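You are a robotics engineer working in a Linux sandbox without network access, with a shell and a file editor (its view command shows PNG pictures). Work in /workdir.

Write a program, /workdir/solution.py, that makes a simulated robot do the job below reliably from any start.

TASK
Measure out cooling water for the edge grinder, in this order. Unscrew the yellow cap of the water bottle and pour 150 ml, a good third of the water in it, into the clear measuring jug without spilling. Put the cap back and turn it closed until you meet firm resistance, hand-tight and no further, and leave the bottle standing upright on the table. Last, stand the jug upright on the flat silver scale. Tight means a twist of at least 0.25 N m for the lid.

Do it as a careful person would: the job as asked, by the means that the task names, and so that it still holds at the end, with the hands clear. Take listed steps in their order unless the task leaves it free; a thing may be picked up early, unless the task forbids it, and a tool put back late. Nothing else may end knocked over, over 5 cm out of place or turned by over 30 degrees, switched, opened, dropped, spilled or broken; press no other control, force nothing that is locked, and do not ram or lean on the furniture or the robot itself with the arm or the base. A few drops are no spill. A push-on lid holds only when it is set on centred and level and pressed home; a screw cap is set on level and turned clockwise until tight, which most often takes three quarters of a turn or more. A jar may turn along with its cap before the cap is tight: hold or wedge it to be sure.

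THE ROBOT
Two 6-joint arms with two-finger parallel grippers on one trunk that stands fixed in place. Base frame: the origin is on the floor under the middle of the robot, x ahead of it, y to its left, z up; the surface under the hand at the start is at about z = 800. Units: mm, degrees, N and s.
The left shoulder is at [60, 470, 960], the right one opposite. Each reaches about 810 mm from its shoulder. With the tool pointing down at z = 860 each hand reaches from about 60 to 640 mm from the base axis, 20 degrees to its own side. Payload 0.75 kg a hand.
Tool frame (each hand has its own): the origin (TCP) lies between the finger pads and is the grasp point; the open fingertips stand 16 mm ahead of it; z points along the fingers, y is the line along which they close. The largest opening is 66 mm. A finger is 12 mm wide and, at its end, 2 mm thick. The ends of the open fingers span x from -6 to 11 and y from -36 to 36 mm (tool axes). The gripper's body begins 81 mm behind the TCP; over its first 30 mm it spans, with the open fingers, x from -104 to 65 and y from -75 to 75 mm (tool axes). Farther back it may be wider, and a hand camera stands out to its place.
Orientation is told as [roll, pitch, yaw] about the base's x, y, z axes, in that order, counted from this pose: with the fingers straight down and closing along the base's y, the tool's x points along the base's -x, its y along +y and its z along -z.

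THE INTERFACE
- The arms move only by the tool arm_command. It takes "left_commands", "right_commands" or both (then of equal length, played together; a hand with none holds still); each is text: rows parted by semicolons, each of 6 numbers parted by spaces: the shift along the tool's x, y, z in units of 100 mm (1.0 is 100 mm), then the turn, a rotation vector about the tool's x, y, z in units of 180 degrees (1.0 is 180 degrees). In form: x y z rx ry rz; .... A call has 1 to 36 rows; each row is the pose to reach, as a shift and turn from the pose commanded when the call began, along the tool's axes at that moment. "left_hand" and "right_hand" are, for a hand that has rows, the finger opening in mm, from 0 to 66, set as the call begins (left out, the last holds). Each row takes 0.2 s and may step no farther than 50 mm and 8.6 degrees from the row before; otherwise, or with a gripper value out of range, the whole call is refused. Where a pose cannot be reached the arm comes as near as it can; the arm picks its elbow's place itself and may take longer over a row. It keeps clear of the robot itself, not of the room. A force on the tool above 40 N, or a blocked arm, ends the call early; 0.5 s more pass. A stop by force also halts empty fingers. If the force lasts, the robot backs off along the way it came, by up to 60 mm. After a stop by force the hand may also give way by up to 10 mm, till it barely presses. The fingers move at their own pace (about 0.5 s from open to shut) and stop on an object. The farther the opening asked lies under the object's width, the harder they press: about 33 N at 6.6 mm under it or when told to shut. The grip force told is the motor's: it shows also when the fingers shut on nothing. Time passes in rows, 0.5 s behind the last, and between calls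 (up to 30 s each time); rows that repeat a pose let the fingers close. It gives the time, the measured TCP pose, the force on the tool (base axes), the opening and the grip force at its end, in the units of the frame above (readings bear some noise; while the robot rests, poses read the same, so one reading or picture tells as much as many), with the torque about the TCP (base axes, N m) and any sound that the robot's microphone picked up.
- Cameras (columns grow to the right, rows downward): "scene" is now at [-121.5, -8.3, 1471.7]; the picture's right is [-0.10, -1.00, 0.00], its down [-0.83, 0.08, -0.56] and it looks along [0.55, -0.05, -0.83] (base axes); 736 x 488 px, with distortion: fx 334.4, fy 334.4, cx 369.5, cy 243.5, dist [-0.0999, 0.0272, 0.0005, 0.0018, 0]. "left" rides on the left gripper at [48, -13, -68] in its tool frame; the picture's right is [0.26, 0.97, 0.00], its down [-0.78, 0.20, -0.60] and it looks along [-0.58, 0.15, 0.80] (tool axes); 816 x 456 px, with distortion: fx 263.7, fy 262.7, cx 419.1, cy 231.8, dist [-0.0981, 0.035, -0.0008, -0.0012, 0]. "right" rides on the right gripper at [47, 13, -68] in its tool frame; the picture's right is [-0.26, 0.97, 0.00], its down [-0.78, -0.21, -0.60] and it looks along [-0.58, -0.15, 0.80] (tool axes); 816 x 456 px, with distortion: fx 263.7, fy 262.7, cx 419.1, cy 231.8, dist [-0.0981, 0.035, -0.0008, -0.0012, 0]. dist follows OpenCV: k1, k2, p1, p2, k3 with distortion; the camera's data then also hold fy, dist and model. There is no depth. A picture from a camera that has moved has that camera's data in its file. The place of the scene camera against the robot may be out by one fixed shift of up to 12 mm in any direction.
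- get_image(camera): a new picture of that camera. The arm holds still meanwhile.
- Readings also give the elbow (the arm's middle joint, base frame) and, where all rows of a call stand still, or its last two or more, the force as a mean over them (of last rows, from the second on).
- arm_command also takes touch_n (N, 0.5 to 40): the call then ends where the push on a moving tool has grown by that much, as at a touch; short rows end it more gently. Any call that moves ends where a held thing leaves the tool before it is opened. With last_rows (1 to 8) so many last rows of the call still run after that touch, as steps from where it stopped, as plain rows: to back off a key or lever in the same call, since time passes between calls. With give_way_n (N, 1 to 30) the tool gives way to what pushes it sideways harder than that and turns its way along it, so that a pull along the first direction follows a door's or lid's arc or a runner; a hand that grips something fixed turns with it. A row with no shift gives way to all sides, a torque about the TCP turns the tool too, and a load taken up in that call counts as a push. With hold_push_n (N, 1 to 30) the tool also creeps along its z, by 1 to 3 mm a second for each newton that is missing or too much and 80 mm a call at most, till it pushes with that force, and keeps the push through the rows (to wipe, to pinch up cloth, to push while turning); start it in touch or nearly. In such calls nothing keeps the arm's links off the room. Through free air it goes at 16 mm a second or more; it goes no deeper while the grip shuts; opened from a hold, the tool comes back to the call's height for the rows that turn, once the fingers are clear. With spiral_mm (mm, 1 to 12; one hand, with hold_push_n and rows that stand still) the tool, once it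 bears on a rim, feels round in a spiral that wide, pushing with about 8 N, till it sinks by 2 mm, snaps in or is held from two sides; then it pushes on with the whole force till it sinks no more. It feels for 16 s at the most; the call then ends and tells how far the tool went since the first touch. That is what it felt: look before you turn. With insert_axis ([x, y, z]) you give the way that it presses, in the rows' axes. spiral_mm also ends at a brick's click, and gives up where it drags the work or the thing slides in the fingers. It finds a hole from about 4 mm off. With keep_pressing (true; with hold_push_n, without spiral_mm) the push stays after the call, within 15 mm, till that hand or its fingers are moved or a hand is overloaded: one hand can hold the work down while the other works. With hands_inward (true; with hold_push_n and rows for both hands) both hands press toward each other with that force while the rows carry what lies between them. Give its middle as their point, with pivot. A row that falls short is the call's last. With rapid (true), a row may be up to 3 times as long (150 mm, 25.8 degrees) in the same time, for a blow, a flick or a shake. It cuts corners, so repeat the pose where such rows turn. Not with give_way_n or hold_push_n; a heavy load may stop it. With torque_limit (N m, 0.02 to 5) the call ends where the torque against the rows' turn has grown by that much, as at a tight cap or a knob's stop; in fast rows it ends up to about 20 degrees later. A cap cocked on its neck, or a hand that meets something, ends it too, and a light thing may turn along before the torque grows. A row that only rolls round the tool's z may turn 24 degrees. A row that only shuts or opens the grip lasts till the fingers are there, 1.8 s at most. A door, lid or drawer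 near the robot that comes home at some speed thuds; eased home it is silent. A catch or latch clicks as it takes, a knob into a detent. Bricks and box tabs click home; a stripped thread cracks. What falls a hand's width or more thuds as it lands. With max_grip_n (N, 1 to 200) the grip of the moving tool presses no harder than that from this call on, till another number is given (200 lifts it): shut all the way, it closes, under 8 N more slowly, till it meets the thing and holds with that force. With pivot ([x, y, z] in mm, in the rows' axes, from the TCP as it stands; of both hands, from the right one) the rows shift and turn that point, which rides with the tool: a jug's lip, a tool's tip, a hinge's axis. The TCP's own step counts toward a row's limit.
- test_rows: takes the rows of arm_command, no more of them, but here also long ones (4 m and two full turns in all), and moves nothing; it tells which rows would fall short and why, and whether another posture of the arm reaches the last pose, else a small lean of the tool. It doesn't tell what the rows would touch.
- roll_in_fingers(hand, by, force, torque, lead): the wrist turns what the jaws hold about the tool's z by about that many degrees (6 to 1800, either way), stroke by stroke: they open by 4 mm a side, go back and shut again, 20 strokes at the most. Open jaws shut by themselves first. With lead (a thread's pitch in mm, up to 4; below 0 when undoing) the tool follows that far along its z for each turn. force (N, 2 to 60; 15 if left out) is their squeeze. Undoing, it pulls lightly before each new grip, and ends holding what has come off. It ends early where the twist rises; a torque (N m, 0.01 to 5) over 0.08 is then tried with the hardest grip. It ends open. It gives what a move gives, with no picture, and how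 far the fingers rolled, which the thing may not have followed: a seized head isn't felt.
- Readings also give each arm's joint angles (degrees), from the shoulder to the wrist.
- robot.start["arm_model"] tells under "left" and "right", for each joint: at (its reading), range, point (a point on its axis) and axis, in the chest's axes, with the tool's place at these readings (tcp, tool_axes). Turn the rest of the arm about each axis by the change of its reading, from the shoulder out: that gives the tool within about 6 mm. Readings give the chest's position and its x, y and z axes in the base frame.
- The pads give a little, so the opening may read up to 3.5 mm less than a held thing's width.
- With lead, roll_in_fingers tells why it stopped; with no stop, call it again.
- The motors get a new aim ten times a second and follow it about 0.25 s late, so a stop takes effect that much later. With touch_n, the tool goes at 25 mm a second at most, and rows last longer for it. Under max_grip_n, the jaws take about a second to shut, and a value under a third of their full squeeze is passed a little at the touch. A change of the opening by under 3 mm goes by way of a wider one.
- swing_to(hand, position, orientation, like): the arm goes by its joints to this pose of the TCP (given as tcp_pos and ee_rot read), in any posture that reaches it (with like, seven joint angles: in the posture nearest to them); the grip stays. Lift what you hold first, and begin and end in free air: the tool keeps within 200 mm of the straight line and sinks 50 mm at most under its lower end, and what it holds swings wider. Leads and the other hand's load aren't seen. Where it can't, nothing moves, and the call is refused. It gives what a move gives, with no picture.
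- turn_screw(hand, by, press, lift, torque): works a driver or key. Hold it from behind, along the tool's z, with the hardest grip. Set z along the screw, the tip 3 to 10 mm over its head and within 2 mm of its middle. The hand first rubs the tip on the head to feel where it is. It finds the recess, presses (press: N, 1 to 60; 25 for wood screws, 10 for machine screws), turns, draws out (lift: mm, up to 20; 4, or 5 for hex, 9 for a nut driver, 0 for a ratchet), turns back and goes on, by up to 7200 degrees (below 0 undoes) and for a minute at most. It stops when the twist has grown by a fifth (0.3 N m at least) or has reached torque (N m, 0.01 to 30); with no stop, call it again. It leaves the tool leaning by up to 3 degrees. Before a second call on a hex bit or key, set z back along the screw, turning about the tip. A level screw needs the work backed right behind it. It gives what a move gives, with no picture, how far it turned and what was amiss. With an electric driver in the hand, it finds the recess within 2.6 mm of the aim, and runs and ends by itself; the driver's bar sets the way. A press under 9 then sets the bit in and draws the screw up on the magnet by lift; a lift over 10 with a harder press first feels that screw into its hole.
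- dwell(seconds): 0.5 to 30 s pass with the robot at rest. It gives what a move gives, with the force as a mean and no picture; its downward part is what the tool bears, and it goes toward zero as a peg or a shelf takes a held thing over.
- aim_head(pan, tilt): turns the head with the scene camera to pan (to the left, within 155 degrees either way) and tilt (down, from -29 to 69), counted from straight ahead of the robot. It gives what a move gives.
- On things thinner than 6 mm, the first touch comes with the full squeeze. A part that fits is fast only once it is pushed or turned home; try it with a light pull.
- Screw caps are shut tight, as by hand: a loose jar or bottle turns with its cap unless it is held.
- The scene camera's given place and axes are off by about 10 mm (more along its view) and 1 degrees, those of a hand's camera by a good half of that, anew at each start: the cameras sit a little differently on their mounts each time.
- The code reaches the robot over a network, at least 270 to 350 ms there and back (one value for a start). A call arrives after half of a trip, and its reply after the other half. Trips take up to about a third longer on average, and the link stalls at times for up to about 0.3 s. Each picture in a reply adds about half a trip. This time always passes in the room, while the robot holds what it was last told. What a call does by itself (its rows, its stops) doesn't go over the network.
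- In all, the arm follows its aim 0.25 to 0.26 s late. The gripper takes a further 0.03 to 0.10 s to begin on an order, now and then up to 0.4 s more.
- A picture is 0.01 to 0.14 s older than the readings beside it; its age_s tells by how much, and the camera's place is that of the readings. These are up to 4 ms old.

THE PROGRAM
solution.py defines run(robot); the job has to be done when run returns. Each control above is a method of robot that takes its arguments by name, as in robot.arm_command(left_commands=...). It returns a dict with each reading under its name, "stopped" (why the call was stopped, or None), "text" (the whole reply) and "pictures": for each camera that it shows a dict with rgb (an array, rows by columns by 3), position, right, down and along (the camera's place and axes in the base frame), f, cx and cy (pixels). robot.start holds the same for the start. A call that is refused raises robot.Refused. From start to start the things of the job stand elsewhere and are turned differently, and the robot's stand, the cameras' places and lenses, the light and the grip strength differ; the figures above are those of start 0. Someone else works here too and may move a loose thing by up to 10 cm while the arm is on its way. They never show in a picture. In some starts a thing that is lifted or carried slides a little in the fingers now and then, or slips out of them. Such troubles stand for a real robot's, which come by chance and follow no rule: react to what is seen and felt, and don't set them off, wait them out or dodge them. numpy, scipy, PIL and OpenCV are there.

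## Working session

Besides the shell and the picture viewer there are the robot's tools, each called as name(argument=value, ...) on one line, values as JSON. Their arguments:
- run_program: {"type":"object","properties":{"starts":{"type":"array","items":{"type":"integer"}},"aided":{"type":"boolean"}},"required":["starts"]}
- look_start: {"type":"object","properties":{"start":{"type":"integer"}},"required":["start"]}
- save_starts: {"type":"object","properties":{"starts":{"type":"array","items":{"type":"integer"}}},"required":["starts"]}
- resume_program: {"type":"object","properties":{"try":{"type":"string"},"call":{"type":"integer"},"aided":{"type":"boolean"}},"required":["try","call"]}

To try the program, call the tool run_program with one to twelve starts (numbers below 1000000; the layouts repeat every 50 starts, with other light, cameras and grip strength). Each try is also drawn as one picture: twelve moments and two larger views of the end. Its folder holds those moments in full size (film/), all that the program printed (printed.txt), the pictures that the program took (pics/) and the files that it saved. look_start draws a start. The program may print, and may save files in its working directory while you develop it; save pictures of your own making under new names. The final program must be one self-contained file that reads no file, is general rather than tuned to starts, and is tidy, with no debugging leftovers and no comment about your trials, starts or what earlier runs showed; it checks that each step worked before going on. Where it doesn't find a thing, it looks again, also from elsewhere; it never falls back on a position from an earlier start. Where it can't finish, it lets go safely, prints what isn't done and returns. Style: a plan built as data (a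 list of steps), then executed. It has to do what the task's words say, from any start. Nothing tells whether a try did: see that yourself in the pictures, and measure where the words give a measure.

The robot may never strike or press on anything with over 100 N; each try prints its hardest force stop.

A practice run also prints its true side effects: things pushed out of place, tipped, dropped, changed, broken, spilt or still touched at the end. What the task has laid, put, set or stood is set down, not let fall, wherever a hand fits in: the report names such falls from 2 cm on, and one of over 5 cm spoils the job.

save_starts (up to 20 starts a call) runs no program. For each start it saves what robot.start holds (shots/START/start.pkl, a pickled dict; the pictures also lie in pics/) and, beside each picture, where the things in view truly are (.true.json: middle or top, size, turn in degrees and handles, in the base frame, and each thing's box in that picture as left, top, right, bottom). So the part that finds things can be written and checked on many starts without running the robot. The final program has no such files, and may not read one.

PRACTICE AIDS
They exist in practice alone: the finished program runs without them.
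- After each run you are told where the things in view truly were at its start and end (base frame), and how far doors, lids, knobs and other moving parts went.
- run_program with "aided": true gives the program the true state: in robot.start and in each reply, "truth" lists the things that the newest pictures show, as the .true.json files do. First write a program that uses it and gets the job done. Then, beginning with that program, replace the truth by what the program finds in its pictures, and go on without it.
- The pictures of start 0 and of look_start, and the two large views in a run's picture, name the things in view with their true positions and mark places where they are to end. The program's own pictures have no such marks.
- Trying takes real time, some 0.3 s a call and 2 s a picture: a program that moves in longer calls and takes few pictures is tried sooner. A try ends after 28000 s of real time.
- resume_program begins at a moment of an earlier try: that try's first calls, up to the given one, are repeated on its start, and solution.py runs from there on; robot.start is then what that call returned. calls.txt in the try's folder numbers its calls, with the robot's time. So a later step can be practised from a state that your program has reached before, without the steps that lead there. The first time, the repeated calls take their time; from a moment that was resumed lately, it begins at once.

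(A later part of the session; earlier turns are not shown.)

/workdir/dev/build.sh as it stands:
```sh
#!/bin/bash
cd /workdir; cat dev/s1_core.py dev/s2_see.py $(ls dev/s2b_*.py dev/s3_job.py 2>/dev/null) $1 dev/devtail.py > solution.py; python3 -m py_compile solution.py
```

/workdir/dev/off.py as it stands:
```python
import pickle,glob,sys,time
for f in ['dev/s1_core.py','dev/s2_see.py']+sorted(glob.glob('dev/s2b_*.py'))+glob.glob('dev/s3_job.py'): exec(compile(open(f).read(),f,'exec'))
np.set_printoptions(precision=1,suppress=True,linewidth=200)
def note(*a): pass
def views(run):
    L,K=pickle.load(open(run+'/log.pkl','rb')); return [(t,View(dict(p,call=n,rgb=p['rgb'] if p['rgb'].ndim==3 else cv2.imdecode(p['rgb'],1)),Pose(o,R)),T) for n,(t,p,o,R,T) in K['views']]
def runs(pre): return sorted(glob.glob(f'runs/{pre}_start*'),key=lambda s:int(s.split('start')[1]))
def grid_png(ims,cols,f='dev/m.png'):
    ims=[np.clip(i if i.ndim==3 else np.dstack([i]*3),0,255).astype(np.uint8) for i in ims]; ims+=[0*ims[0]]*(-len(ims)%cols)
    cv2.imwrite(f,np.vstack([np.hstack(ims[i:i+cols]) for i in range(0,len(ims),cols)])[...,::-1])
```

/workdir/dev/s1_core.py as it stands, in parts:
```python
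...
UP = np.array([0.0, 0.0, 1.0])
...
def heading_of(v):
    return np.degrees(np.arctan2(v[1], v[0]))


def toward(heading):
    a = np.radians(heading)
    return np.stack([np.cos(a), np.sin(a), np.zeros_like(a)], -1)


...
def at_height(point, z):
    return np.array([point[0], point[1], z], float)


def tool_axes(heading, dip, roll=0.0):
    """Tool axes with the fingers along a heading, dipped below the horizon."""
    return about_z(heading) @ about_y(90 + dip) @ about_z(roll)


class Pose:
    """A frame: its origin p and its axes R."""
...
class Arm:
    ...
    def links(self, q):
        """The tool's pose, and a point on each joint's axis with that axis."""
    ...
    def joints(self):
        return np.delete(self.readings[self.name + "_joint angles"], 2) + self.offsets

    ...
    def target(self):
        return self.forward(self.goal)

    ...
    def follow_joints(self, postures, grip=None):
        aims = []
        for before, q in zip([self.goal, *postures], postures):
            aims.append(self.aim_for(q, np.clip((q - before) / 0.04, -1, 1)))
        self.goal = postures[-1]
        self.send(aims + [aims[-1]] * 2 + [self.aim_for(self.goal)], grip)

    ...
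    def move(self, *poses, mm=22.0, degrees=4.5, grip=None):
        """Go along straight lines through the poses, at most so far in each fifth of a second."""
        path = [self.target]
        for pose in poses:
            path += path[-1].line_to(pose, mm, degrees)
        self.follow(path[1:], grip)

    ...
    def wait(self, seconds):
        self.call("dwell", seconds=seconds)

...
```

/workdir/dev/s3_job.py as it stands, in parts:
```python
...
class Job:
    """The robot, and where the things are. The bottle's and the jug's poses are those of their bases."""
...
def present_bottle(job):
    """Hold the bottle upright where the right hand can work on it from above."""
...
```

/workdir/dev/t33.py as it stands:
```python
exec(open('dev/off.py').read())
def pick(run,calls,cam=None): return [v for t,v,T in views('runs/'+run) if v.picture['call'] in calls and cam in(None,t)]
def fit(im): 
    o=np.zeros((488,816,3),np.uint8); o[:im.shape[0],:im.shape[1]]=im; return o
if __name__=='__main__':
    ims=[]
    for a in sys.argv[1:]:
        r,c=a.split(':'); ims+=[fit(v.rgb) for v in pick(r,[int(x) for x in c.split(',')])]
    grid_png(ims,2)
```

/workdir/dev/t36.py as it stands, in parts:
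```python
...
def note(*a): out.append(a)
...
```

```bash
cd /workdir && awk 'f||/== stand the jug/{f=1;print}' runs/019_start20/n.txt | cut -c1-190; awk 'f||/== stand the jug/{f=1;print}' runs/019_start22/n.txt | cut -c1-190; python3 dev/t33.py 019_start20:156,157,158,159,160,161
```

```text
[146 356] == stand the jug on the scale
[148 356]   jug at [-0.6 -0.6  0. ] -12.0 score 8.93
[149 356]   scale 0.8 0.74
[149 356]   yellow 5 [352.7  76.3 800. ] moved [ 0.4  0.1 -0. ] share 1.0
[149 356] leg ('right', 44.89071289664808, -1, -36, 25, array([ 403.4, -194.9,  818. ]))
[154 371]   jug at [ 2.7 -0.9  0. ] -18.0 score 7.47
[156 379] pinch right [552.3  16.1 923.8] err [ 0.1  0.3 -1.5] [-0.3 -0.2  0.4] q [ 52.  54.  40. -35.  54.  59.] F [4.6 6.7 1.1] [-0.1, 0.03, -0.04] w 9.6 33.2
[157 379]   TRUE measuring jug [547.0, 64.0, 873.0] -16.0 1 [799.0, 948.0]
[158 382]    > arm_command ['stopped in row 9 (right hand): the force on the tool passed its limit at 40 N (the readings are from after the stop); the commanded pose is now the measured one'
[158 382] TROUBLE the right arm was stopped (stopped in row 9 (right hand): the force on the tool passed its limit at 40 N (the readings are from after the stop); the commanded pose is now t
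[161 382]   TRUE water bottle [355.0, 79.0, 906.0] -76.0 0 [800.0, 1013.0]
[161 382]   TRUE lid [355.0, 79.0, 1010.0] -21.0 0 [1004.0, 1017.0]
[161 382]   TRUE measuring jug [540.0, 61.0, 874.0] -17.0 1 [799.0, 949.0]
[163 387]    > arm_command ['stopped in row 5 (right hand): the force on the tool passed its limit at 40 N (the readings are from after the stop); the commanded pose is now the measured one'
[163 387] TROUBLE the right arm was stopped (stopped in row 5 (right hand): the force on the tool passed its limit at 40 N (the readings are from after the stop); the commanded pose is now t
[166 387]   TRUE water bottle [355.0, 79.0, 906.0] -76.0 0 [800.0, 1013.0]
[166 387]   TRUE lid [355.0, 79.0, 1010.0] -21.0 0 [1004.0, 1017.0]
[166 387]   TRUE measuring jug [537.0, 59.0, 874.0] -16.0 2 [798.0, 950.0]
[168 391]    > arm_command ['stopped in row 6 (right hand): the force on the tool passed its limit at 40 N (the readings are from after the stop); the commanded pose is now the measured one'
[168 391] TROUBLE the right arm was stopped (stopped in row 6 (right hand): the force on the tool passed its limit at 40 N (the readings are from after the stop); the commanded pose is now t
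[171 391]   TRUE water bottle [355.0, 79.0, 906.0] -76.0 0 [800.0, 1013.0]
[171 391]   TRUE lid [355.0, 79.0, 1010.0] -21.0 0 [1004.0, 1017.0]
[171 391]   TRUE measuring jug [536.0, 60.0, 882.0] -16.0 2 [806.0, 958.0]
[173 396]    > arm_command ['stopped in row 4 (right hand): the force on the tool passed its limit at 40 N (the readings are from after the stop); the commanded pose is now the measured one'
[175 398]    > arm_command ['stopped in row 3 (right hand): the force on the tool passed its limit at 40 N (the readings are from after the stop); the commanded pose is now the measured one'
[175 398] TROUBLE the right arm was stopped (stopped in row 3 (right hand): the force on the tool passed its limit at 40 N (the readings are from after the stop); the commanded pose is now t
[178 398]   TRUE water bottle [355.0, 79.0, 906.0] -76.0 0 [800.0, 1013.0]
[178 398]   TRUE lid [355.0, 79.0, 1010.0] -21.0 0 [1004.0, 1017.0]
[178 398]   TRUE measuring jug [533.0, 58.0, 874.0] -16.0 3 [797.0, 952.0]
[150 372] == stand the jug on the scale
[152 372]   jug at [0. 0. 0.] 159.0 score 6.29
[153 372]   scale 0.73 0.68
[153 372]   yellow 5 [413.2 144.5 800. ] moved [-0.7 -0.  -0. ] share 1.0
[153 372] leg ('left', 35, 1, 0, 0, array([ 454.6, -137.8,  818. ]))
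[158 386]   jug at [0.6 1.2 0. ] 162.0 score 7.9
[160 395] pinch left [674.9 103.1 925. ] err [ 0.4 -0.  -0.3] [ 0.4 -0.3 -0.2] q [30. 48. 57.  6. 20. -3.] F [ 18.6 -10.7   1.5] [0.45, 0.42, -0.03] w 10.9 32.8
[161 395]   TRUE measuring jug [622.0, 70.0, 875.0] 158.0 3 [799.0, 950.0]
[162 399] lifted left [663.8 109.2 968.9] err [-0.7  0.2 -2.4] [ 0.5 -0.2 -0.5] q [30. 42. 59.  6. 24. -3.] F [ 3.3 -3.  -3.3] [0.38, 0.15, -0.06] w 10.9 33.4
[163 406] over left [ 503.5 -103.7  970.4] err [-0.2 -0.5 -0.9] [ 0.2 -0.4 -0.5] q [52. 48. 48.  6. 29. -3.] F [ 1.6 -1.3 -5. ] [-0.04, -0.23, -0.01] w 10.3 33.2
[164 406]   TRUE measuring jug [444.0, -113.0, 921.0] 136.0 3 [844.0, 997.0]
[166 412] down left [ 509.  -109.   942.7] err [ 1.  -0.2  4.4] [-0.1 -0.5 -0.3] q [51. 51. 47.  7. 26. -3.] F [-6.7  7.4 -2.5] [-0.22, -0.43, 0.05] w 10.3 33.4
[167 412]   TRUE measuring jug [449.0, -120.0, 893.0] 136.0 4 [816.0, 970.0]
[174 430]   jug [ 452.6 -128.1  963.3] 135.0 score 13.23
[176 434]   jug [ 452.6 -127.5  963.3] 135.0 score 15.92
[177 438]   TRUE measuring jug [446.0, -121.0, 890.0] 135.0 0 [818.0, 963.0]
```

View /workdir/dev/m.png

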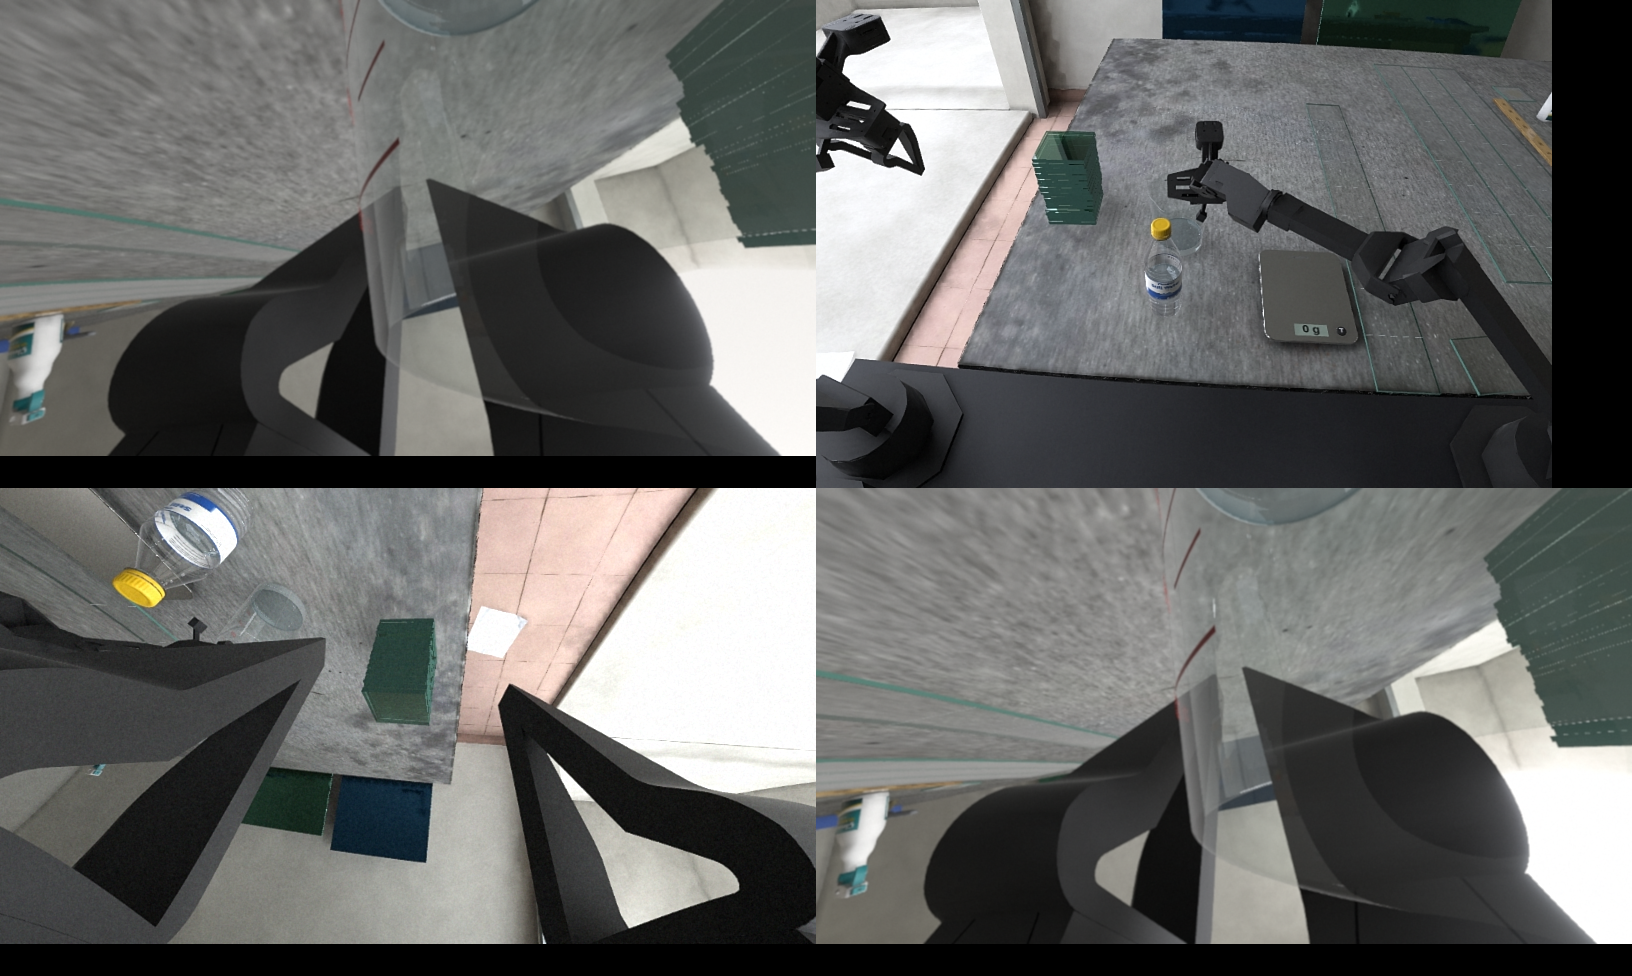

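```bash
cd /workdir
cat > dev/t52.py <<'E'
exec(open('dev/off.py').read())
st=pickle.load(open('shots/0/start.pkl','rb'))
class R: start=st
job=Job(R)
def torque(arm,q,load):
    tool,P,A=arm.links(q); u,f,h=np.cross(np.diff([*P[1:4],tool.p],axis=0),-UP)@A[1]/1000
    return 19.6*u+11.35*f+3.86*h+load*(u+f+h)
rows=[]
for r in sorted(glob.glob('runs/01[1-9]_*')+glob.glob('runs/02*')):
    try: L,K=pickle.load(open(r+'/log.pkl','rb'))
    except Exception: continue
    for arm in job.arms:
        a=arm.name; best=[]
        for i in range(1,len(L)):
            s0,s1=L[i-1]['state'],L[i]['state']
            if not (a+'_commands' in L[i]['kw'] or L[i]['kw'].get('hand')==a): continue
            q0,q1=(np.delete(s[a+'_joint angles'],2) for s in(s0,s1)); w=s0[a+'_gripper_width']; g=s0[a+'_finger_force']>15
            load=0 if not g else 3.1 if w<20 else 0 if w<36 else (4.3 if s0['clock']<200 else 2.8)
            if q1[1]<q0[1]-1.5 or L[i]['stopped']: best.append((round(torque(arm,q0,load),2),i+1,load,q0[1],q0[2],round(q1[1]-q0[1],1),'STOP' if L[i]['stopped'] else ''))
        rows+=[(b,r[5:],a) for b in sorted(best)[-2:]]
for b,r,a in sorted(rows)[::-1][:45]: print(r,a,*b)
E
python3 dev/t52.py; awk 'f||/== stand the jug/{f=1;print}' runs/019_start26/n.txt | grep -E "pinch|lifted|leg" | cut -c1-170; grep -h -E "lifted" runs/01[3-9]_*/n.txt | sed -E 's/.*lifted //' | cut -c1-130 | awk '{print}' | head -50
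```

```text
016_start13 left 11.94 72 4.3 45.5 67.4 -2.3 
019_start20 right 11.43 158 3.1 54.9 38.8 -0.1 STOP
019_start20 right 11.39 163 3.1 54.8 38.1 -0.1 STOP
019_start22 left 11.31 162 3.1 48.0 57.2 -5.7 
018_start22 left 11.28 188 3.1 47.1 46.0 -0.2 STOP
013_start16 left 11.26 97 2.8 48.7 56.1 0.0 STOP
018_start22 left 11.23 156 3.1 46.3 47.7 -0.5 STOP
019_start26 right 11.21 250 3.1 48.9 47.7 -3.6 
019_start26 right 11.01 251 3.1 45.3 45.8 -2.0 STOP
018_start26 right 10.97 155 3.1 44.7 46.7 -1.8 STOP
016_start13 left 10.93 100 2.8 46.2 66.1 -13.8 
015_start11 right 10.92 168 3.1 46.8 55.2 -1.6 
015_start11 right 10.9 169 3.1 45.2 49.0 -39.1 
017_start15 left 10.9 68 4.3 35.2 87.0 -12.3 
019_start24 left 10.81 72 4.3 35.8 89.4 -18.5 
018_start26 right 10.79 182 3.1 43.3 49.6 -31.1 
018_start25 left 10.79 69 4.3 36.5 90.5 -11.1 
019_start25 left 10.78 70 4.3 36.4 90.6 -11.1 
018_start24 left 10.77 74 4.3 35.7 90.3 -18.0 
018_start23 left 10.75 73 4.3 36.1 91.0 -27.5 
019_start23 left 10.75 70 4.3 36.1 90.9 -28.2 
018_start26 left 10.73 72 4.3 35.5 90.8 -7.9 
019_start26 left 10.72 70 4.3 35.0 90.6 -8.0 
017_start4 left 10.7 70 4.3 35.4 91.5 -8.0 
018_start21 left 10.67 71 4.3 35.2 91.8 -2.3 
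018_start27 left 10.65 71 4.3 34.5 91.7 -5.8 
017_start8 left 10.65 66 4.3 34.8 91.9 -3.8 
011_start0 left 10.65 59 4.3 34.2 91.4 -12.2 
018_start20 left 10.64 72 4.3 34.3 91.8 -9.7 
017_start2 left 10.63 67 4.3 34.4 92.0 -19.8 
019_start20 left 10.57 72 4.3 33.6 92.5 -8.5 
018_start21 left 10.54 157 3.1 39.9 68.3 -2.6 
012_start16 right 10.52 41 3.1 45.6 37.7 -30.0 
015_start18 right 10.49 167 3.1 41.3 49.1 -33.0 
017_start8 left 10.49 148 3.1 39.3 69.5 -2.5 
015_start3 left 10.48 70 4.3 32.5 93.5 -9.1 
015_start18 left 10.44 94 4.3 32.6 94.4 -37.3 
016_start19 left 10.44 67 4.3 31.9 93.8 -12.7 
015_start0 left 10.43 67 4.3 32.0 94.1 -3.2 
013_start10 left 10.42 44 3.1 39.3 65.3 -2.1 
017_start1 left 10.41 176 3.1 38.4 70.7 -2.8 
014_start18 left 10.41 74 4.3 32.4 94.8 -36.1 
015_start16 left 10.4 67 4.3 31.9 94.6 -10.4 
013_start1 left 10.4 44 3.1 38.3 70.8 -2.9 
013_start16 right 10.38 46 3.1 38.6 53.3 -30.0 
[212 487] leg ('right', 60, -1, -24, 0, array([ 453.7, -134.5,  818. ]))
[219 509] pinch right [530.9 -19.8 922.8] err [-0.4 -1.1 -2.5] [-0.6  0.2  0.3] q [ 47.  47.  49. -12.  57.  32.] F [-5.8 -6.9 -0.6] [0.07, -0.37, 0.12] w 4.0 33.0
[221 513] lifted right [530.5 -20.6 972.4] err [ 1.2 -1.3  1.1] [-0.5 -0.1  0.4] q [ 47.  46.  41. -12.  66.  30.] F [-17.5 -19.1 -11.2] [0.2, -0.31, 0.14] w 4.0 33.0
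[241 547] leg ('right', 50, 1, 0, 0, array([ 453.7, -134.3,  818. ]))
[248 566] pinch right [474.   82.4 925.6] err [-1.6  1.4  0.3] [0.1 0.2 0.2] q [54. 48. 49. -5. 43.  1.] F [-2.3 -1.6  0.9] [-0.09, 0.06, -0.06] w 4.2 33.1
[250 570] lifted right [469.9  75.7 971.3] err [-1.   1.1 -0. ] [ 0.4  0.2 -0.1] q [54. 45. 47. -4. 48.  1.] F [-6.8 -8.2 -8.3] [0.33, -0.11, 0.02] w 3.8 33.4
right [492.2 -76.6 971.1] err [ 0.8 -0.9 -0.2] [-0.1 -0.1  0.3] q [42. 38. 52.  1. 75. 12.] F [ 6.1  6.  -1.2] [-0.4, 0.05, -0.07]
right [572.1 -29.8 972.8] err [0.7 0.7 1.5] [-0.4 -0.2  0.4] q [ 49.  46.  48. -38.  53.  61.] F [ 2.   2.  -3.7] [0.05, -0.13, 0.
right [484.1 -13.8 970.2] err [ 2.7 -0.2 -1.1] [-0.3 -0.4  0.2] q [48. 36. 60. -4. 55. 15.] F [12.1 11.8  1.7] [-0.41, 0.3, -0.02]
right [380.6  83.1 972.9] err [1.  1.1 1.6] [-0.2 -0.4  0.4] q [ 63.  42.  48. -12.  62.  31.] F [-0.8 -1.  -4.2] [0.08, -0.12, 0.
left [533.8 116.5 953. ] err [ 0.9  0.9 -0.3] [ 0.2 -0.1 -0.1] q [37. 40. 51.  1. 73. 12.] F [10.7 -7.2 -1.6] [0.45, 0.19, -0.02] 
right [441.6 -27.6 972.4] err [ 0.4 -0.5  1.1] [ 0.1 -0.2 -0. ] q [48. 38. 51.  4. 76. -2.] F [-6.2 -6.  -7.5] [0.05, -0.42, 0.0] 
left [408.8  43.4 973. ] err [1.  0.7 1.7] [-0.3 -0.   0.5] q [ 49.  16.  94.  11.  30. -22.] F [ 5.8 -4.2 -2.8] [0.18, 0.43, -0.0
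left [608.6  68.3 954.3] err [-0.3  0.7  1. ] [ 0.6 -0.3 -0.7] q [ 42.  43.  57. -32.  39.  48.] F [-11.6  10.2  -8.1] [-0.05, -0.
right [370.   22.6 973.1] err [ 0.3 -0.1  1.8] [ 0.1  0.1 -0.3] q [ 49.  38.  55.  28.  74. -76.] F [ 6.4  6.7 -1.6] [-0.1, 0.27, 
left [572.8 168.6 969.7] err [ 1.6 -0.9 -1.6] [ 0.3 -0.4 -0.2] q [ 27.  30.  69.  14.  53. -20.] F [14.2 -6.3 -0.2] [0.32, 0.18, -
left [642.1 144.8 971.8] err [0.  0.1 0.5] [ 0.5 -0.5 -0.4] q [28. 36. 66.  6. 30. -3.] F [ 2.8 -2.3 -3.8] [0.21, 0.0, 0.0] w 9.9 
left [548.3 165.4 971.2] err [-0.5  0.4 -0.1] [ 0.5 -0.  -0.3] q [ 40.  32.  66. -26.  64.  65.] F [-7.   7.1 -8.7] [-0.06, -0.24,
left [496.5   1.6 970.4] err [-0.5  0.6 -0.9] [-0.4  0.4  0.5] q [48. 31. 76. -8. 26.  5.] F [ 2.  -4.1 -4.7] [0.0, 0.22, 0.03] w 
left [561.4 236.3 972.7] err [1.6 0.1 1.4] [ 0.3 -0.5 -0.2] q [23. 17. 94.  9. 29. -8.] F [ 6.1 -3.4 -3.4] [0.21, -0.2, -0.01] w 5
left [516.9  72.1 969.4] err [-0.  -0.3 -1.9] [-0.   0.7  0.1] q [ 32.  30.  77.  46.  44. -73.] F [ 0.8 -0.6 -3.2] [0.12, 0.27, -
left [626.  107.  974.2] err [ 0.6 -1.   2.9] [ 0.1 -0.5 -0.6] q [32. 37. 64.  6. 31. -3.] F [ 6.  -3.5 -1.5] [0.18, -0.01, 0.02] 
left [533.1 119.  952.4] err [ 1.1  0.  -0.9] [ 0.  -0.2 -0.2] q [39. 40. 51. -7. 74. 40.] F [ 13.8 -10.2   0.9] [0.39, 0.36, 0.04
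right [304.   -2.1 973. ] err [0.2 1.2 1.7] [0.2 0.2 0.1] q [ 61.  24.  74.   3.  66. -26.] F [ 5.1 11.2  1.2] [-0.34, 0.35, 0.02]
left [647.3 144.5 971.8] err [0.5 0.1 0.5] [ 0.5 -0.2 -0.4] q [ 31.  38.  63. -16.  32.  25.] F [ 1.2 -0.2 -2.8] [0.3, 0.17, 0.09]
left [665.8 110.3 969.4] err [ 0.5 -0.3 -1.9] [ 0.4 -0.2 -0.6] q [ 33.  47.  47. -13.  39.  22.] F [ 8.  -5.3 -3.1] [-0.09, -0.34,
left [668.5 110.7 970.9] err [-0.2 -1.  -0.4] [ 0.6  0.  -0.5] q [ 33.  47.  46. -13.  40.  22.] F [ 16.8 -13.1   0.1] [0.31, 0.26
right [305.3  91.4 968.4] err [-1.   0.3 -2.9] [ 0.2  0.2 -0.2] q [ 61.  37.  57.  19.  61. -48.] F [10.3 15.6  1. ] [-0.29, 0.37,
right [438.1   0.4 972.4] err [1.2 0.4 1.1] [-0.  -0.3  0.2] q [ 59.  38.  54. -24.  68.  62.] F [ 9.3 15.9  0.3] [-0.42, 0.18, -0
right [497.8 -19.3 972.5] err [0.1 0.3 1.2] [-0.3 -0.3  0.4] q [ 49.  38.  54. -12.  59.  32.] F [13.  15.5  2.1] [-0.6, 0.15, -0.
right [471.   73.5 972.2] err [-0.1  1.1  0.9] [ 0.4  0.1 -0.1] q [54. 44. 47. -4. 48.  1.] F [10.2 13.9  0.4] [-0.33, 0.39, -0.11
right [547.  -13.6 970.7] err [ 0.1  0.1 -0.6] [-0.5 -0.3  0.6] q [ 48.  43.  50. -20.  51.  37.] F [15.9 17.6  2.5] [-0.5, 0.26, 
right [497.8 -70.8 967.6] err [ 0.5 -1.1 -3.7] [-0.4  0.2  0.2] q [42. 41. 47.  1. 77. 12.] F [ -9.3  -7.7 -10.5] [0.07, -0.38, 0.
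left [663.8 109.2 968.9] err [-0.7  0.2 -2.4] [ 0.5 -0.2 -0.5] q [30. 42. 59.  6. 24. -3.] F [ 3.3 -3.  -3.3] [0.38, 0.15, -0.06] 
right [304.8  91.  971.9] err [-0.8  0.8  0.6] [ 0.1  0.2 -0.6] q [ 61.  37.  57.  19.  62. -48.] F [-1.5 -3.3 -5. ] [0.01, 0.14, 
right [435.8   0.  973.1] err [ 0.9 -0.8  1.8] [-0.3 -0.4  0.5] q [ 59.  38.  55. -25.  68.  62.] F [-11.4 -16.5  -9.7] [0.0, -0.2
left [438.9 -21.5 972.5] err [ 0.6 -1.3  1.2] [-0.7  0.   0.2] q [ 58.  26.  87. -52.  21.  57.] F [ 4.9 -8.1 -4.2] [-0.2, 0.05, -
right [530.5 -20.6 972.4] err [ 1.2 -1.3  1.1] [-0.5 -0.1  0.4] q [ 47.  46.  41. -12.  66.  30.] F [-17.5 -19.1 -11.2] [0.2, -0.3
right [469.9  75.7 971.3] err [-1.   1.1 -0. ] [ 0.4  0.2 -0.1] q [54. 45. 47. -4. 48.  1.] F [-6.8 -8.2 -8.3] [0.33, -0.11, 0.02]
```

```bash
cd /workdir && cat > dev/x20.py <<'E'

def torque(arm,load=4.3):
    tool,P,A=arm.links(arm.joints); u,f,h=np.cross(np.diff([*P[1:4],tool.p],axis=0),-UP)@A[1]/1000
    return 19.6*u+11.35*f+3.86*h+load*(u+f+h)
def stall_test(job):
    arm=job.left; present_bottle(job); hd=heading_of(arm.target.p-arm.shoulder)
    def up(tag,path):
        q=arm.joints; T=torque(arm)
        try: arm.follow_joints(path)
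        except Trouble as e: note('stop')
        note('LIFT',tag,'T',T,'q',q[1:3],'dq',(arm.joints-q)[1:3],'lag',(arm.joints-arm.goal)[1],'w',arm.width,'F',arm.force)
        return arm.joints[1]<q[1]-0.8
    E1,E2=np.eye(6)[1],np.eye(6)[2]-np.eye(6)[4]
    for reach in (660,685,705,725,745,762,778):
        p=Pose(at_height(arm.shoulder+reach*toward(hd),1030),tool_axes(hd,0))
        arm.move(p,mm=8); arm.wait(2); q=arm.goal
        if up(reach,[q-E1*k/3 for k in range(1,7)]): continue
        arm.follow_joints([q])
        up('downup',[q+E1*.4,q+E1*.8,q+E1*1.2,q-E1,q-2*E1,q-2*E1]); arm.follow_joints([q-E1,q]); arm.wait(2)
        up('jerk',[q-E1,q-2*E1,q-2*E1+4*E2,q-2*E1+4*E2,q-2*E1+2*E2,q-2*E1]); arm.follow_joints([q-E1,q]); arm.wait(2)
        for k in range(1,7):
            if up('flex',[q-2*E1+(4*k-j)*E2 for j in (3,2,1,0)]): break
        break
PLAN=PLAN[:2]+[('stall test',stall_test)]
E
dev/build.sh dev/x20.py
```

```text
(no output)
```

run_program(starts=[16,20,22,13,67,75], aided=true)

```text
start 16: the program ran to its end; ended at 182 s after 81 calls; force stops 4, the hardest at 40 N; side effects: water is still touched; picture: runs/020_start16/film.png
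truly, at the start (base frame, mm): water bottle middle [479.0, 151.0, 906.0], turned 79.0 degrees; measuring jug middle [459.0, 26.0, 872.0], turned 4.0 degrees; bench scale pan top [408.0, -140.0, 818.0], turned -90.0 degrees; lid middle [479.0, 151.0, 1010.0], turned 79.0 degrees; single glass square middle [258.0, -467.0, 802.0], turned -83.0 degrees; first square of the single glass strip middle [252.0, -297.0, 802.0], turned -91.0 degrees; second square of the single glass strip middle [361.0, -299.0, 802.0], turned -91.0 degrees; third square of the single glass strip middle [470.0, -301.0, 802.0], turned -91.0 degrees; bench scale tare button middle [304.0, -195.0, 819.0], slid to -0.0 (shut 0.0, open 2.0); first square of the left glass strip middle [506.0, -638.0, 802.0], turned -90.0 degrees
truly, at the end (base frame, mm): water bottle middle [256.0, -149.0, 924.0], turned 43.0 degrees; measuring jug middle [459.0, 26.0, 872.0], turned 4.0 degrees; bench scale pan top [408.0, -140.0, 818.0], turned -90.0 degrees; lid middle [257.0, -152.0, 1027.0], turned 43.0 degrees; bench scale middle [390.0, -140.0, 809.0], turned -90.0 degrees; first square of the single glass strip middle [252.0, -297.0, 802.0], turned -91.0 degrees; second square of the single glass strip middle [361.0, -299.0, 802.0], turned -91.0 degrees; third square of the single glass strip middle [470.0, -301.0, 802.0], turned -91.0 degrees; single glass square middle [258.0, -467.0, 802.0], turned -83.0 degrees; fourth square of the single glass strip middle [579.0, -302.0, 802.0], turned -91.0 degrees
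truly, parts that move: bench scale tare button slides from 0 (shut) to 2 (open) mm: -0 at the start, -0 to -0 on the way, -0 at the end
cpu 14

start 20: the program ran to its end; ended at 180 s after 80 calls; force stops 4, the hardest at 40 N; side effects: water is still touched; picture: runs/020_start20/film.png
truly, at the start (base frame, mm): water bottle middle [357.0, 77.0, 906.0], turned -75.0 degrees; measuring jug middle [544.0, 64.0, 872.0], turned -13.0 degrees; bench scale pan top [408.0, -190.0, 818.0], turned -90.0 degrees; lid middle [357.0, 77.0, 1010.0], turned -75.0 degrees; bench scale tare button middle [304.0, -245.0, 819.0], slid to -0.0 (shut 0.0, open 2.0); bench scale middle [390.0, -190.0, 809.0], turned -90.0 degrees; first square of the single glass strip middle [252.0, -347.0, 802.0], turned -91.0 degrees; second square of the single glass strip middle [361.0, -349.0, 802.0], turned -91.0 degrees; top square of the stack middle [625.0, 315.0, 973.0], turned -89.0 degrees; stacked glass square middle [627.0, 315.0, 968.0], turned -90.0 degrees; stacked glass square middle [624.0, 317.0, 963.0], turned -90.0 degrees; stacked glass square middle [624.0, 316.0, 958.0], turned -90.0 degrees; stacked glass square middle [624.0, 314.0, 953.0], turned -89.0 degrees
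truly, at the end (base frame, mm): water bottle middle [259.0, -147.0, 945.0], turned -94.0 degrees; measuring jug middle [544.0, 64.0, 872.0], turned -13.0 degrees; bench scale pan top [408.0, -190.0, 818.0], turned -90.0 degrees; lid middle [259.0, -146.0, 1049.0], turned -94.0 degrees; bench scale tare button middle [304.0, -245.0, 819.0], slid to -0.0 (shut 0.0, open 2.0); bench scale middle [390.0, -190.0, 809.0], turned -90.0 degrees; first square of the single glass strip middle [252.0, -347.0, 802.0], turned -91.0 degrees; second square of the single glass strip middle [361.0, -349.0, 802.0], turned -91.0 degrees; third square of the single glass strip middle [470.0, -351.0, 802.0], turned -91.0 degrees; single glass square middle [258.0, -517.0, 802.0], turned -83.0 degrees; fourth square of the single glass strip middle [579.0, -352.0, 802.0], turned -91.0 degrees
truly, parts that move: bench scale tare button slides from 0 (shut) to 2 (open) mm: -0 at the start, -0 to -0 on the way, -0 at the end
cpu 14

start 22: the program ran to its end; ended at 177 s after 80 calls; force stops 4, the hardest at 40 N; side effects: water is still touched; picture: runs/020_start22/film.png
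truly, at the start (base frame, mm): water bottle middle [386.0, 46.0, 906.0], turned -27.0 degrees; measuring jug middle [620.0, 67.0, 872.0], turned 158.0 degrees; bench scale pan top [458.0, -140.0, 818.0], turned -90.0 degrees; lid middle [386.0, 46.0, 1010.0], turned -27.0 degrees; bench scale tare button middle [354.0, -195.0, 819.0], slid to -0.0 (shut 0.0, open 2.0); bench scale middle [440.0, -140.0, 809.0], turned -90.0 degrees; first square of the single glass strip middle [302.0, -297.0, 802.0], turned -91.0 degrees; second square of the single glass strip middle [411.0, -299.0, 802.0], turned -91.0 degrees
truly, at the end (base frame, mm): water bottle middle [263.0, -178.0, 973.0], turned -49.0 degrees; measuring jug middle [620.0, 67.0, 872.0], turned 158.0 degrees; bench scale pan top [458.0, -140.0, 818.0], turned -90.0 degrees; lid middle [264.0, -178.0, 1077.0], turned -49.0 degrees; bench scale tare button middle [354.0, -195.0, 819.0], slid to -0.0 (shut 0.0, open 2.0); first square of the single glass strip middle [302.0, -297.0, 802.0], turned -91.0 degrees; bench scale middle [440.0, -140.0, 809.0], turned -90.0 degrees; second square of the single glass strip middle [411.0, -299.0, 802.0], turned -91.0 degrees; third square of the single glass strip middle [520.0, -301.0, 802.0], turned -91.0 degrees; single glass square middle [308.0, -467.0, 802.0], turned -83.0 degrees; fourth square of the single glass strip middle [629.0, -302.0, 802.0], turned -91.0 degrees
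truly, parts that move: bench scale tare button slides from 0 (shut) to 2 (open) mm: -0 at the start, -0 to -0 on the way, -0 at the end
cpu 14

start 13: the program ran to its end; ended at 238 s after 107 calls; force stops 5, the hardest at 40 N; side effects: water is still touched; picture: runs/020_start13/film.png
truly, at the start (base frame, mm): water bottle middle [436.0, 160.0, 906.0], turned -141.0 degrees; measuring jug middle [558.0, 24.0, 872.0], turned -179.0 degrees; bench scale pan top [458.0, -140.0, 818.0], turned -90.0 degrees; lid middle [436.0, 160.0, 1010.0], turned -141.0 degrees; bench scale tare button middle [354.0, -195.0, 819.0], slid to -0.0 (shut 0.0, open 2.0); bench scale middle [440.0, -140.0, 809.0], turned -90.0 degrees; first square of the single glass strip middle [302.0, -297.0, 802.0], turned -91.0 degrees; second square of the single glass strip middle [411.0, -299.0, 802.0], turned -91.0 degrees
truly, at the end (base frame, mm): water bottle middle [272.0, -205.0, 1031.0], turned -174.0 degrees; measuring jug middle [558.0, 24.0, 872.0], turned -179.0 degrees; bench scale pan top [458.0, -140.0, 818.0], turned -90.0 degrees; lid middle [271.0, -203.0, 1134.0], turned -174.0 degrees; bench scale tare button middle [354.0, -195.0, 819.0], slid to -0.0 (shut 0.0, open 2.0); first square of the single glass strip middle [302.0, -297.0, 802.0], turned -91.0 degrees; second square of the single glass strip middle [411.0, -299.0, 802.0], turned -91.0 degrees; bench scale middle [440.0, -140.0, 809.0], turned -90.0 degrees; single glass square middle [308.0, -467.0, 802.0], turned -83.0 degrees; third square of the single glass strip middle [520.0, -301.0, 802.0], turned -91.0 degrees; fourth square of the single glass strip middle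 [629.0, -302.0, 802.0], turned -91.0 degrees
truly, parts that move: bench scale tare button slides from 0 (shut) to 2 (open) mm: -0 at the start, -0 to -0 on the way, -0 at the end
cpu 16

start 67: the program ran to its end; ended at 180 s after 79 calls; force stops 3, the hardest at 40 N; side effects: water is still touched; picture: runs/020_start67/film.png
truly, at the start (base frame, mm): water bottle middle [358.0, 74.0, 906.0], turned -104.0 degrees; measuring jug middle [535.0, 52.0, 872.0], turned -4.0 degrees; bench scale pan top [408.0, -140.0, 818.0], turned -90.0 degrees; lid middle [358.0, 74.0, 1010.0], turned -104.0 degrees; bench scale tare button middle [304.0, -195.0, 819.0], slid to -0.0 (shut 0.0, open 2.0); bench scale middle [390.0, -140.0, 809.0], turned -90.0 degrees; first square of the single glass strip middle [252.0, -297.0, 802.0], turned -91.0 degrees; second square of the single glass strip middle [361.0, -299.0, 802.0], turned -91.0 degrees; third square of the single glass strip middle [470.0, -301.0, 802.0], turned -91.0 degrees
truly, at the end (base frame, mm): water bottle middle [247.0, -126.0, 953.0], turned -124.0 degrees; measuring jug middle [535.0, 52.0, 872.0], turned -4.0 degrees; bench scale pan top [408.0, -140.0, 818.0], turned -90.0 degrees; lid middle [247.0, -124.0, 1056.0], turned -124.0 degrees; bench scale tare button middle [304.0, -195.0, 819.0], slid to -0.0 (shut 0.0, open 2.0); bench scale middle [390.0, -140.0, 809.0], turned -90.0 degrees; first square of the single glass strip middle [252.0, -297.0, 802.0], turned -91.0 degrees; second square of the single glass strip middle [361.0, -299.0, 802.0], turned -91.0 degrees; third square of the single glass strip middle [470.0, -301.0, 802.0], turned -91.0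 degrees; single glass square middle [258.0, -467.0, 802.0], turned -83.0 degrees; fourth square of the single glass strip middle [579.0, -302.0, 802.0], turned -91.0 degrees
truly, parts that move: bench scale tare button slides from 0 (shut) to 2 (open) mm: -0 at the start, -0 to -0 on the way, -0 at the end
cpu 15

start 75: the program ran to its end; ended at 181 s after 82 calls; force stops 8, the hardest at 40 N; side effects: water is still touched; picture: runs/020_start75/film.png
truly, at the start (base frame, mm): water bottle middle [318.0, 191.0, 906.0], turned -7.0 degrees; measuring jug middle [475.0, 20.0, 872.0], turned 0.0 degrees; bench scale pan top [408.0, -140.0, 818.0], turned -90.0 degrees; lid middle [318.0, 191.0, 1010.0], turned -7.0 degrees; single glass square middle [258.0, -467.0, 802.0], turned -83.0 degrees; first square of the single glass strip middle [252.0, -297.0, 802.0], turned -91.0 degrees; second square of the single glass strip middle [361.0, -299.0, 802.0], turned -91.0 degrees; top square of the stack middle [625.0, 366.0, 973.0], turned -89.0 degrees; stacked glass square middle [627.0, 365.0, 968.0], turned -90.0 degrees; stacked glass square middle [624.0, 367.0, 963.0], turned -90.0 degrees; stacked glass square middle [624.0, 366.0, 958.0], turned -90.0 degrees; stacked glass square middle [624.0, 364.0, 953.0], turned -89.0 degrees; third square of the single glass strip middle [470.0, -301.0, 802.0], turned -91.0 degrees; stacked glass square middle [624.0, 365.0, 948.0], turned -89.0 degrees; stacked glass square middle [624.0, 366.0, 943.0], turned -89.0 degrees; stacked glass square middle [622.0, 365.0, 938.0], turned -89.0 degrees
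truly, at the end (base frame, mm): water bottle middle [250.0, -165.0, 960.0], turned -33.0 degrees; measuring jug middle [475.0, 20.0, 872.0], turned 0.0 degrees; bench scale pan top [408.0, -140.0, 818.0], turned -90.0 degrees; lid middle [250.0, -164.0, 1063.0], turned -33.0 degrees; first square of the single glass strip middle [252.0, -297.0, 802.0], turned -91.0 degrees; bench scale middle [390.0, -140.0, 809.0], turned -90.0 degrees; second square of the single glass strip middle [361.0, -299.0, 802.0], turned -91.0 degrees; third square of the single glass strip middle [470.0, -301.0, 802.0], turned -91.0 degrees; single glass square middle [258.0, -467.0, 802.0], turned -83.0 degrees; fourth square of the single glass strip middle [579.0, -302.0, 802.0], turned -91.0 degrees
truly, parts that move: bench scale tare button slides from 0 (shut) to 2 (open) mm: -0 at the start, -0 to -0 on the way, -0 at the end
cpu 14
```

```bash
cd /workdir; for r in runs/020_*; do echo $r; grep -E "station|LIFT" $r/n.txt | sed -E 's/^\[[0-9 ]+\] //' | tr -s ' ' | cut -c1-100; done
```

```text
runs/020_start13
station left [ 258. -163.7 989.2] err [1.6 0.9 0. ] [0.2 0.2 0. ] q [ 73. 36. 91. -0. -37. 0.] F [-0
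LIFT 660 T 10.54 q [30.9 90.5] dq [-2. 0.1] lag 0.12 w 56.0 F [ 1.4 -2.4 -4.7]
LIFT 685 T 11.1 q [35.6 82.6] dq [-2.6 0.1] lag 0.03 w 56.0 F [ 4.6 -12.4 -3.2]
LIFT 705 T 11.49 q [38.9 76.2] dq [-2.4 0. ] lag -0.07 w 56.0 F [ 3.6 -7. -3. ]
LIFT 725 T 11.92 q [43. 68.8] dq [-0.2 0. ] lag 0.0 w 56.0 F [ 1.4 -4.9 -0.4]
LIFT downup T 11.89 q [42.7 69.2] dq [0.9 0.1] lag 0.0 w 56.0 F [-1.6 2.9 0.3]
LIFT jerk T 11.92 q [43.4 69.2] dq [-0.2 0. ] lag 2.72 w 56.0 F [ 8.6 -21.7 -14.8]
LIFT flex T 11.91 q [43.1 69.4] dq [-1.2 4.1] lag 1.42 w 56.0 F [ 3.5 -7.7 -13.9]
runs/020_start16
station left [ 256.6 -163.9 981.6] err [ 0.4 -0.1 -4.9] [0.1 0.1 0.2] q [ 73. 36. 91. 0. -37. -0.] F
LIFT 660 T 10.52 q [30.8 90.8] dq [-1.9 0. ] lag 0.12 w 56.4 F [ 2.1 -4.4 -3.7]
LIFT 685 T 11.06 q [35.2 83.1] dq [-2.1 0.1] lag 0.13 w 56.4 F [-1.9 3. -6.3]
LIFT 705 T 11.47 q [38.7 76.5] dq [-2. 0.] lag 0.13 w 56.4 F [ 4.7 -10.2 -4.4]
LIFT 725 T 11.88 q [42.6 69.5] dq [-0.1 0. ] lag 2.02 w 56.4 F [ 4.3 -11.9 -12.6]
LIFT downup T 11.89 q [42.8 69.4] dq [0.9 0.2] lag 3.22 w 56.4 F [ 5.8 -15.3 -19.5]
LIFT jerk T 11.93 q [43.6 69.2] dq [-0.1 4.3] lag 0.0 w 56.4 F [-0.2 2.7 -0.4]
LIFT flex T 11.92 q [43.4 69.3] dq [0. 3.9] lag 2.92 w 56.4 F [-2.8 7.1 -2.1]
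LIFT flex T 11.79 q [43.4 73.2] dq [0. 4.3] lag 2.92 w 56.4 F [-2.6 8.3 -2.1]
LIFT flex T 11.62 q [43.4 77.5] dq [0. 3.8] lag 2.92 w 56.4 F [-0.4 5.5 -0.8]
LIFT flex T 11.45 q [43.4 81.3] dq [0.1 4. ] lag 3.02 w 56.4 F [-2.6 6.9 -1.9]
LIFT flex T 11.26 q [43.5 85.3] dq [0. 3.9] lag 3.02 w 56.4 F [-1.8 4.6 -1.1]
LIFT flex T 11.05 q [43.5 89.2] dq [0.1 4.3] lag 3.12 w 56.4 F [-2.6 5. -1.7]
runs/020_start20
station left [ 256.6 -163.4 994.2] err [0.6 0. 2. ] [-0.2 -0.3 -0.1] q [ 73. 35. 91. -0. -36. 0.] F 
LIFT 660 T 10.53 q [31. 90.8] dq [-2.4 0.1] lag -0.19 w 56.6 F [ 0.1 -0.6 -2.3]
LIFT 685 T 11.06 q [35.2 83.2] dq [-2.2 0. ] lag 0.02 w 56.6 F [ 1.7 -4.5 -3.8]
LIFT 705 T 11.48 q [38.9 76.4] dq [-2.1 0. ] lag 0.22 w 56.6 F [ 0.9 -2.2 -3.8]
LIFT 725 T 11.88 q [42.6 69.4] dq [-0.1 0. ] lag 2.02 w 56.6 F [-1.4 6. -0.9]
LIFT downup T 11.9 q [42.9 69.4] dq [0.7 0. ] lag 0.0 w 56.6 F [-0.3 -0.2 -0.6]
LIFT jerk T 11.93 q [43.5 69. ] dq [-0.2 0.5] lag 2.82 w 56.6 F [ 4.7 -16.8 -16.7]
LIFT flex T 11.92 q [43.2 69.2] dq [-0.1 4.4] lag 2.62 w 56.6 F [ 6. -23. -18.9]
LIFT flex T 11.76 q [43.1 73.6] dq [-0.1 4. ] lag 2.52 w 56.6 F [ 3.9 -20.1 -19.2]
LIFT flex T 11.6 q [43. 77.6] dq [-0.1 4.2] lag 2.42 w 56.6 F [ 2.9 -12.7 -20.3]
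LIFT flex T 11.41 q [42.9 81.8] dq [-0.7 4. ] lag 1.72 w 56.6 F [ 0.2 0.3 -15.2]
LIFT flex T 11.2 q [42.2 85.8] dq [-0.2 3.8] lag 1.52 w 56.6 F [ -0.6 -2.1 -16. ]
LIFT flex T 10.99 q [42. 89.6] dq [-0.1 3.9] lag 1.42 w 56.6 F [ 0.3 -1.9 -14.9]
runs/020_start22
station left [ 256.5 -164.8 998.3] err [ 0.1 -0.1 6.1] [-0.7 -0.4 0.1] q [ 73. 35. 91. 0. -37. -0.] 
LIFT 660 T 10.52 q [30.7 90.7] dq [-1.9 0.1] lag 0.04 w 56.2 F [ 0.2 -0.2 -5.5]
LIFT 685 T 11.05 q [35.1 83.2] dq [-2.3 0. ] lag -0.15 w 56.2 F [ 2.5 -7.1 -2.1]
LIFT 705 T 11.49 q [38.9 76.4] dq [-2.3 0. ] lag 0.05 w 56.2 F [-0.2 -6.2 -3.8]
LIFT 725 T 11.9 q [42.8 69.1] dq [-0.1 0.1] lag 0.0 w 56.2 F [-2. 5.7 -0.7]
LIFT downup T 11.89 q [42.7 69.3] dq [0.9 0. ] lag 3.14 w 56.2 F [ 4.1 -11.4 -18.7]
LIFT jerk T 11.93 q [43.5 69.2] dq [-0.2 -0.4] lag 2.84 w 56.2 F [ 11.5 -34.4 -14.7]
LIFT flex T 11.92 q [43.2 69.1] dq [-0.1 4.4] lag 2.64 w 56.2 F [ 5.1 -13.4 -18.4]
LIFT flex T 11.77 q [43.1 73.5] dq [-0.1 3.7] lag 2.54 w 56.2 F [ 4.4 -13.4 -18.2]
LIFT flex T 11.62 q [43. 77.2] dq [-0.1 4.2] lag 2.44 w 56.2 F [ 3.9 -11.5 -18.4]
LIFT flex T 11.43 q [42.9 81.4] dq [-0.9 3.9] lag 1.54 w 56.2 F [ 1.8 -7.1 -14.1]
runs/020_start67
station left [ 256.4 -164.9 991.3] err [-0.1 0.1 2.6] [-0.3 0. -0. ] q [ 73. 36. 91. 0. -37. 0.] F [
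LIFT 660 T 10.53 q [30.9 90.7] dq [-2. 0.1] lag 0.14 w 56.2 F [ 3. -8.1 -4.7]
LIFT 685 T 11.06 q [35.3 83.1] dq [-2.2 0. ] lag 0.15 w 56.2 F [ 1.8 -4. -4.2]
LIFT 705 T 11.48 q [38.8 76.4] dq [-0.2 0.1] lag 0.0 w 56.2 F [ 0.3 -2. -0.9]
LIFT downup T 11.47 q [38.6 76.4] dq [1. 0.] lag 3.05 w 56.2 F [ 9.8 -32.1 -15.1]
LIFT jerk T 11.5 q [39.4 76.5] dq [-0.2 0.3] lag 2.65 w 56.2 F [ 7.8 -25.2 -16.3]
LIFT flex T 11.48 q [39.1 76.8] dq [-0.2 3.8] lag 2.35 w 56.2 F [ 6.5 -15.4 -17.4]
LIFT flex T 11.33 q [38.9 80.6] dq [-0.8 4.1] lag 1.55 w 56.2 F [ 3.4 -10.8 -15.3]
LIFT flex T 11.12 q [38.1 84.7] dq [-0.1 3.9] lag 1.45 w 56.2 F [ 3. -4.3 -14.4]
LIFT flex T 10.93 q [38. 88.6] dq [-0.1 4.1] lag 1.35 w 56.2 F [ 3.5 -9.1 -14.7]
LIFT flex T 10.72 q [37.9 92.7] dq [0. 3.8] lag 1.35 w 56.2 F [ 4.4 -9.7 -16. ]
LIFT flex T 10.51 q [37.9 96.5] dq [-0.1 4.1] lag 1.25 w 56.2 F [ 2.5 -3.5 -13.6]
runs/020_start75
station left [ 256. -164. 980.5] err [-0.7 1.4 -5.6] [ 0.5 0.2 -0.2] q [ 73. 37. 91. -0. -37. 0.] F 
LIFT 660 T 10.53 q [30.9 90.7] dq [-2. 0.] lag 0.11 w 55.5 F [ 0.1 -3.9 -5.1]
LIFT 685 T 11.06 q [35.2 83.2] dq [-2.1 0. ] lag 0.12 w 55.5 F [-1.7 0.5 -5.7]
LIFT 705 T 11.47 q [38.7 76.6] dq [-1.9 0. ] lag 0.23 w 55.5 F [-1.5 4.4 -7. ]
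LIFT 725 T 11.88 q [42.6 69.4] dq [ 0. -0.1] lag 2.12 w 55.5 F [ 2.7 -11.3 -14.4]
LIFT downup T 11.9 q [42.8 69.3] dq [1.1 0. ] lag 0.0 w 55.5 F [ 1.2 -6.4 -0.5]
LIFT jerk T 11.95 q [43.8 69. ] dq [-0.1 4.2] lag 0.0 w 55.5 F [-1.8 5.3 -0.5]
LIFT flex T 11.94 q [43.6 69.1] dq [-0.1 3.2] lag 0.0 w 55.5 F [-1.7 4.7 -0.3]
LIFT flex T 11.82 q [43.5 72.3] dq [-0.1 4.1] lag 0.0 w 55.5 F [-0.6 1.2 -0.2]
LIFT flex T 11.66 q [43.4 76.4] dq [-0.2 4.8] lag 2.72 w 55.5 F [ 4.7 -14.8 -20. ]
LIFT flex T 11.45 q [43.2 81.2] dq [-0.2 4.3] lag 2.52 w 55.5 F [ 2.2 -9.5 -19. ]
LIFT flex T 11.23 q [43. 85.5] dq [-0.9 3.8] lag 1.62 w 55.5 F [ 1.3 -5.2 -15. ]
```

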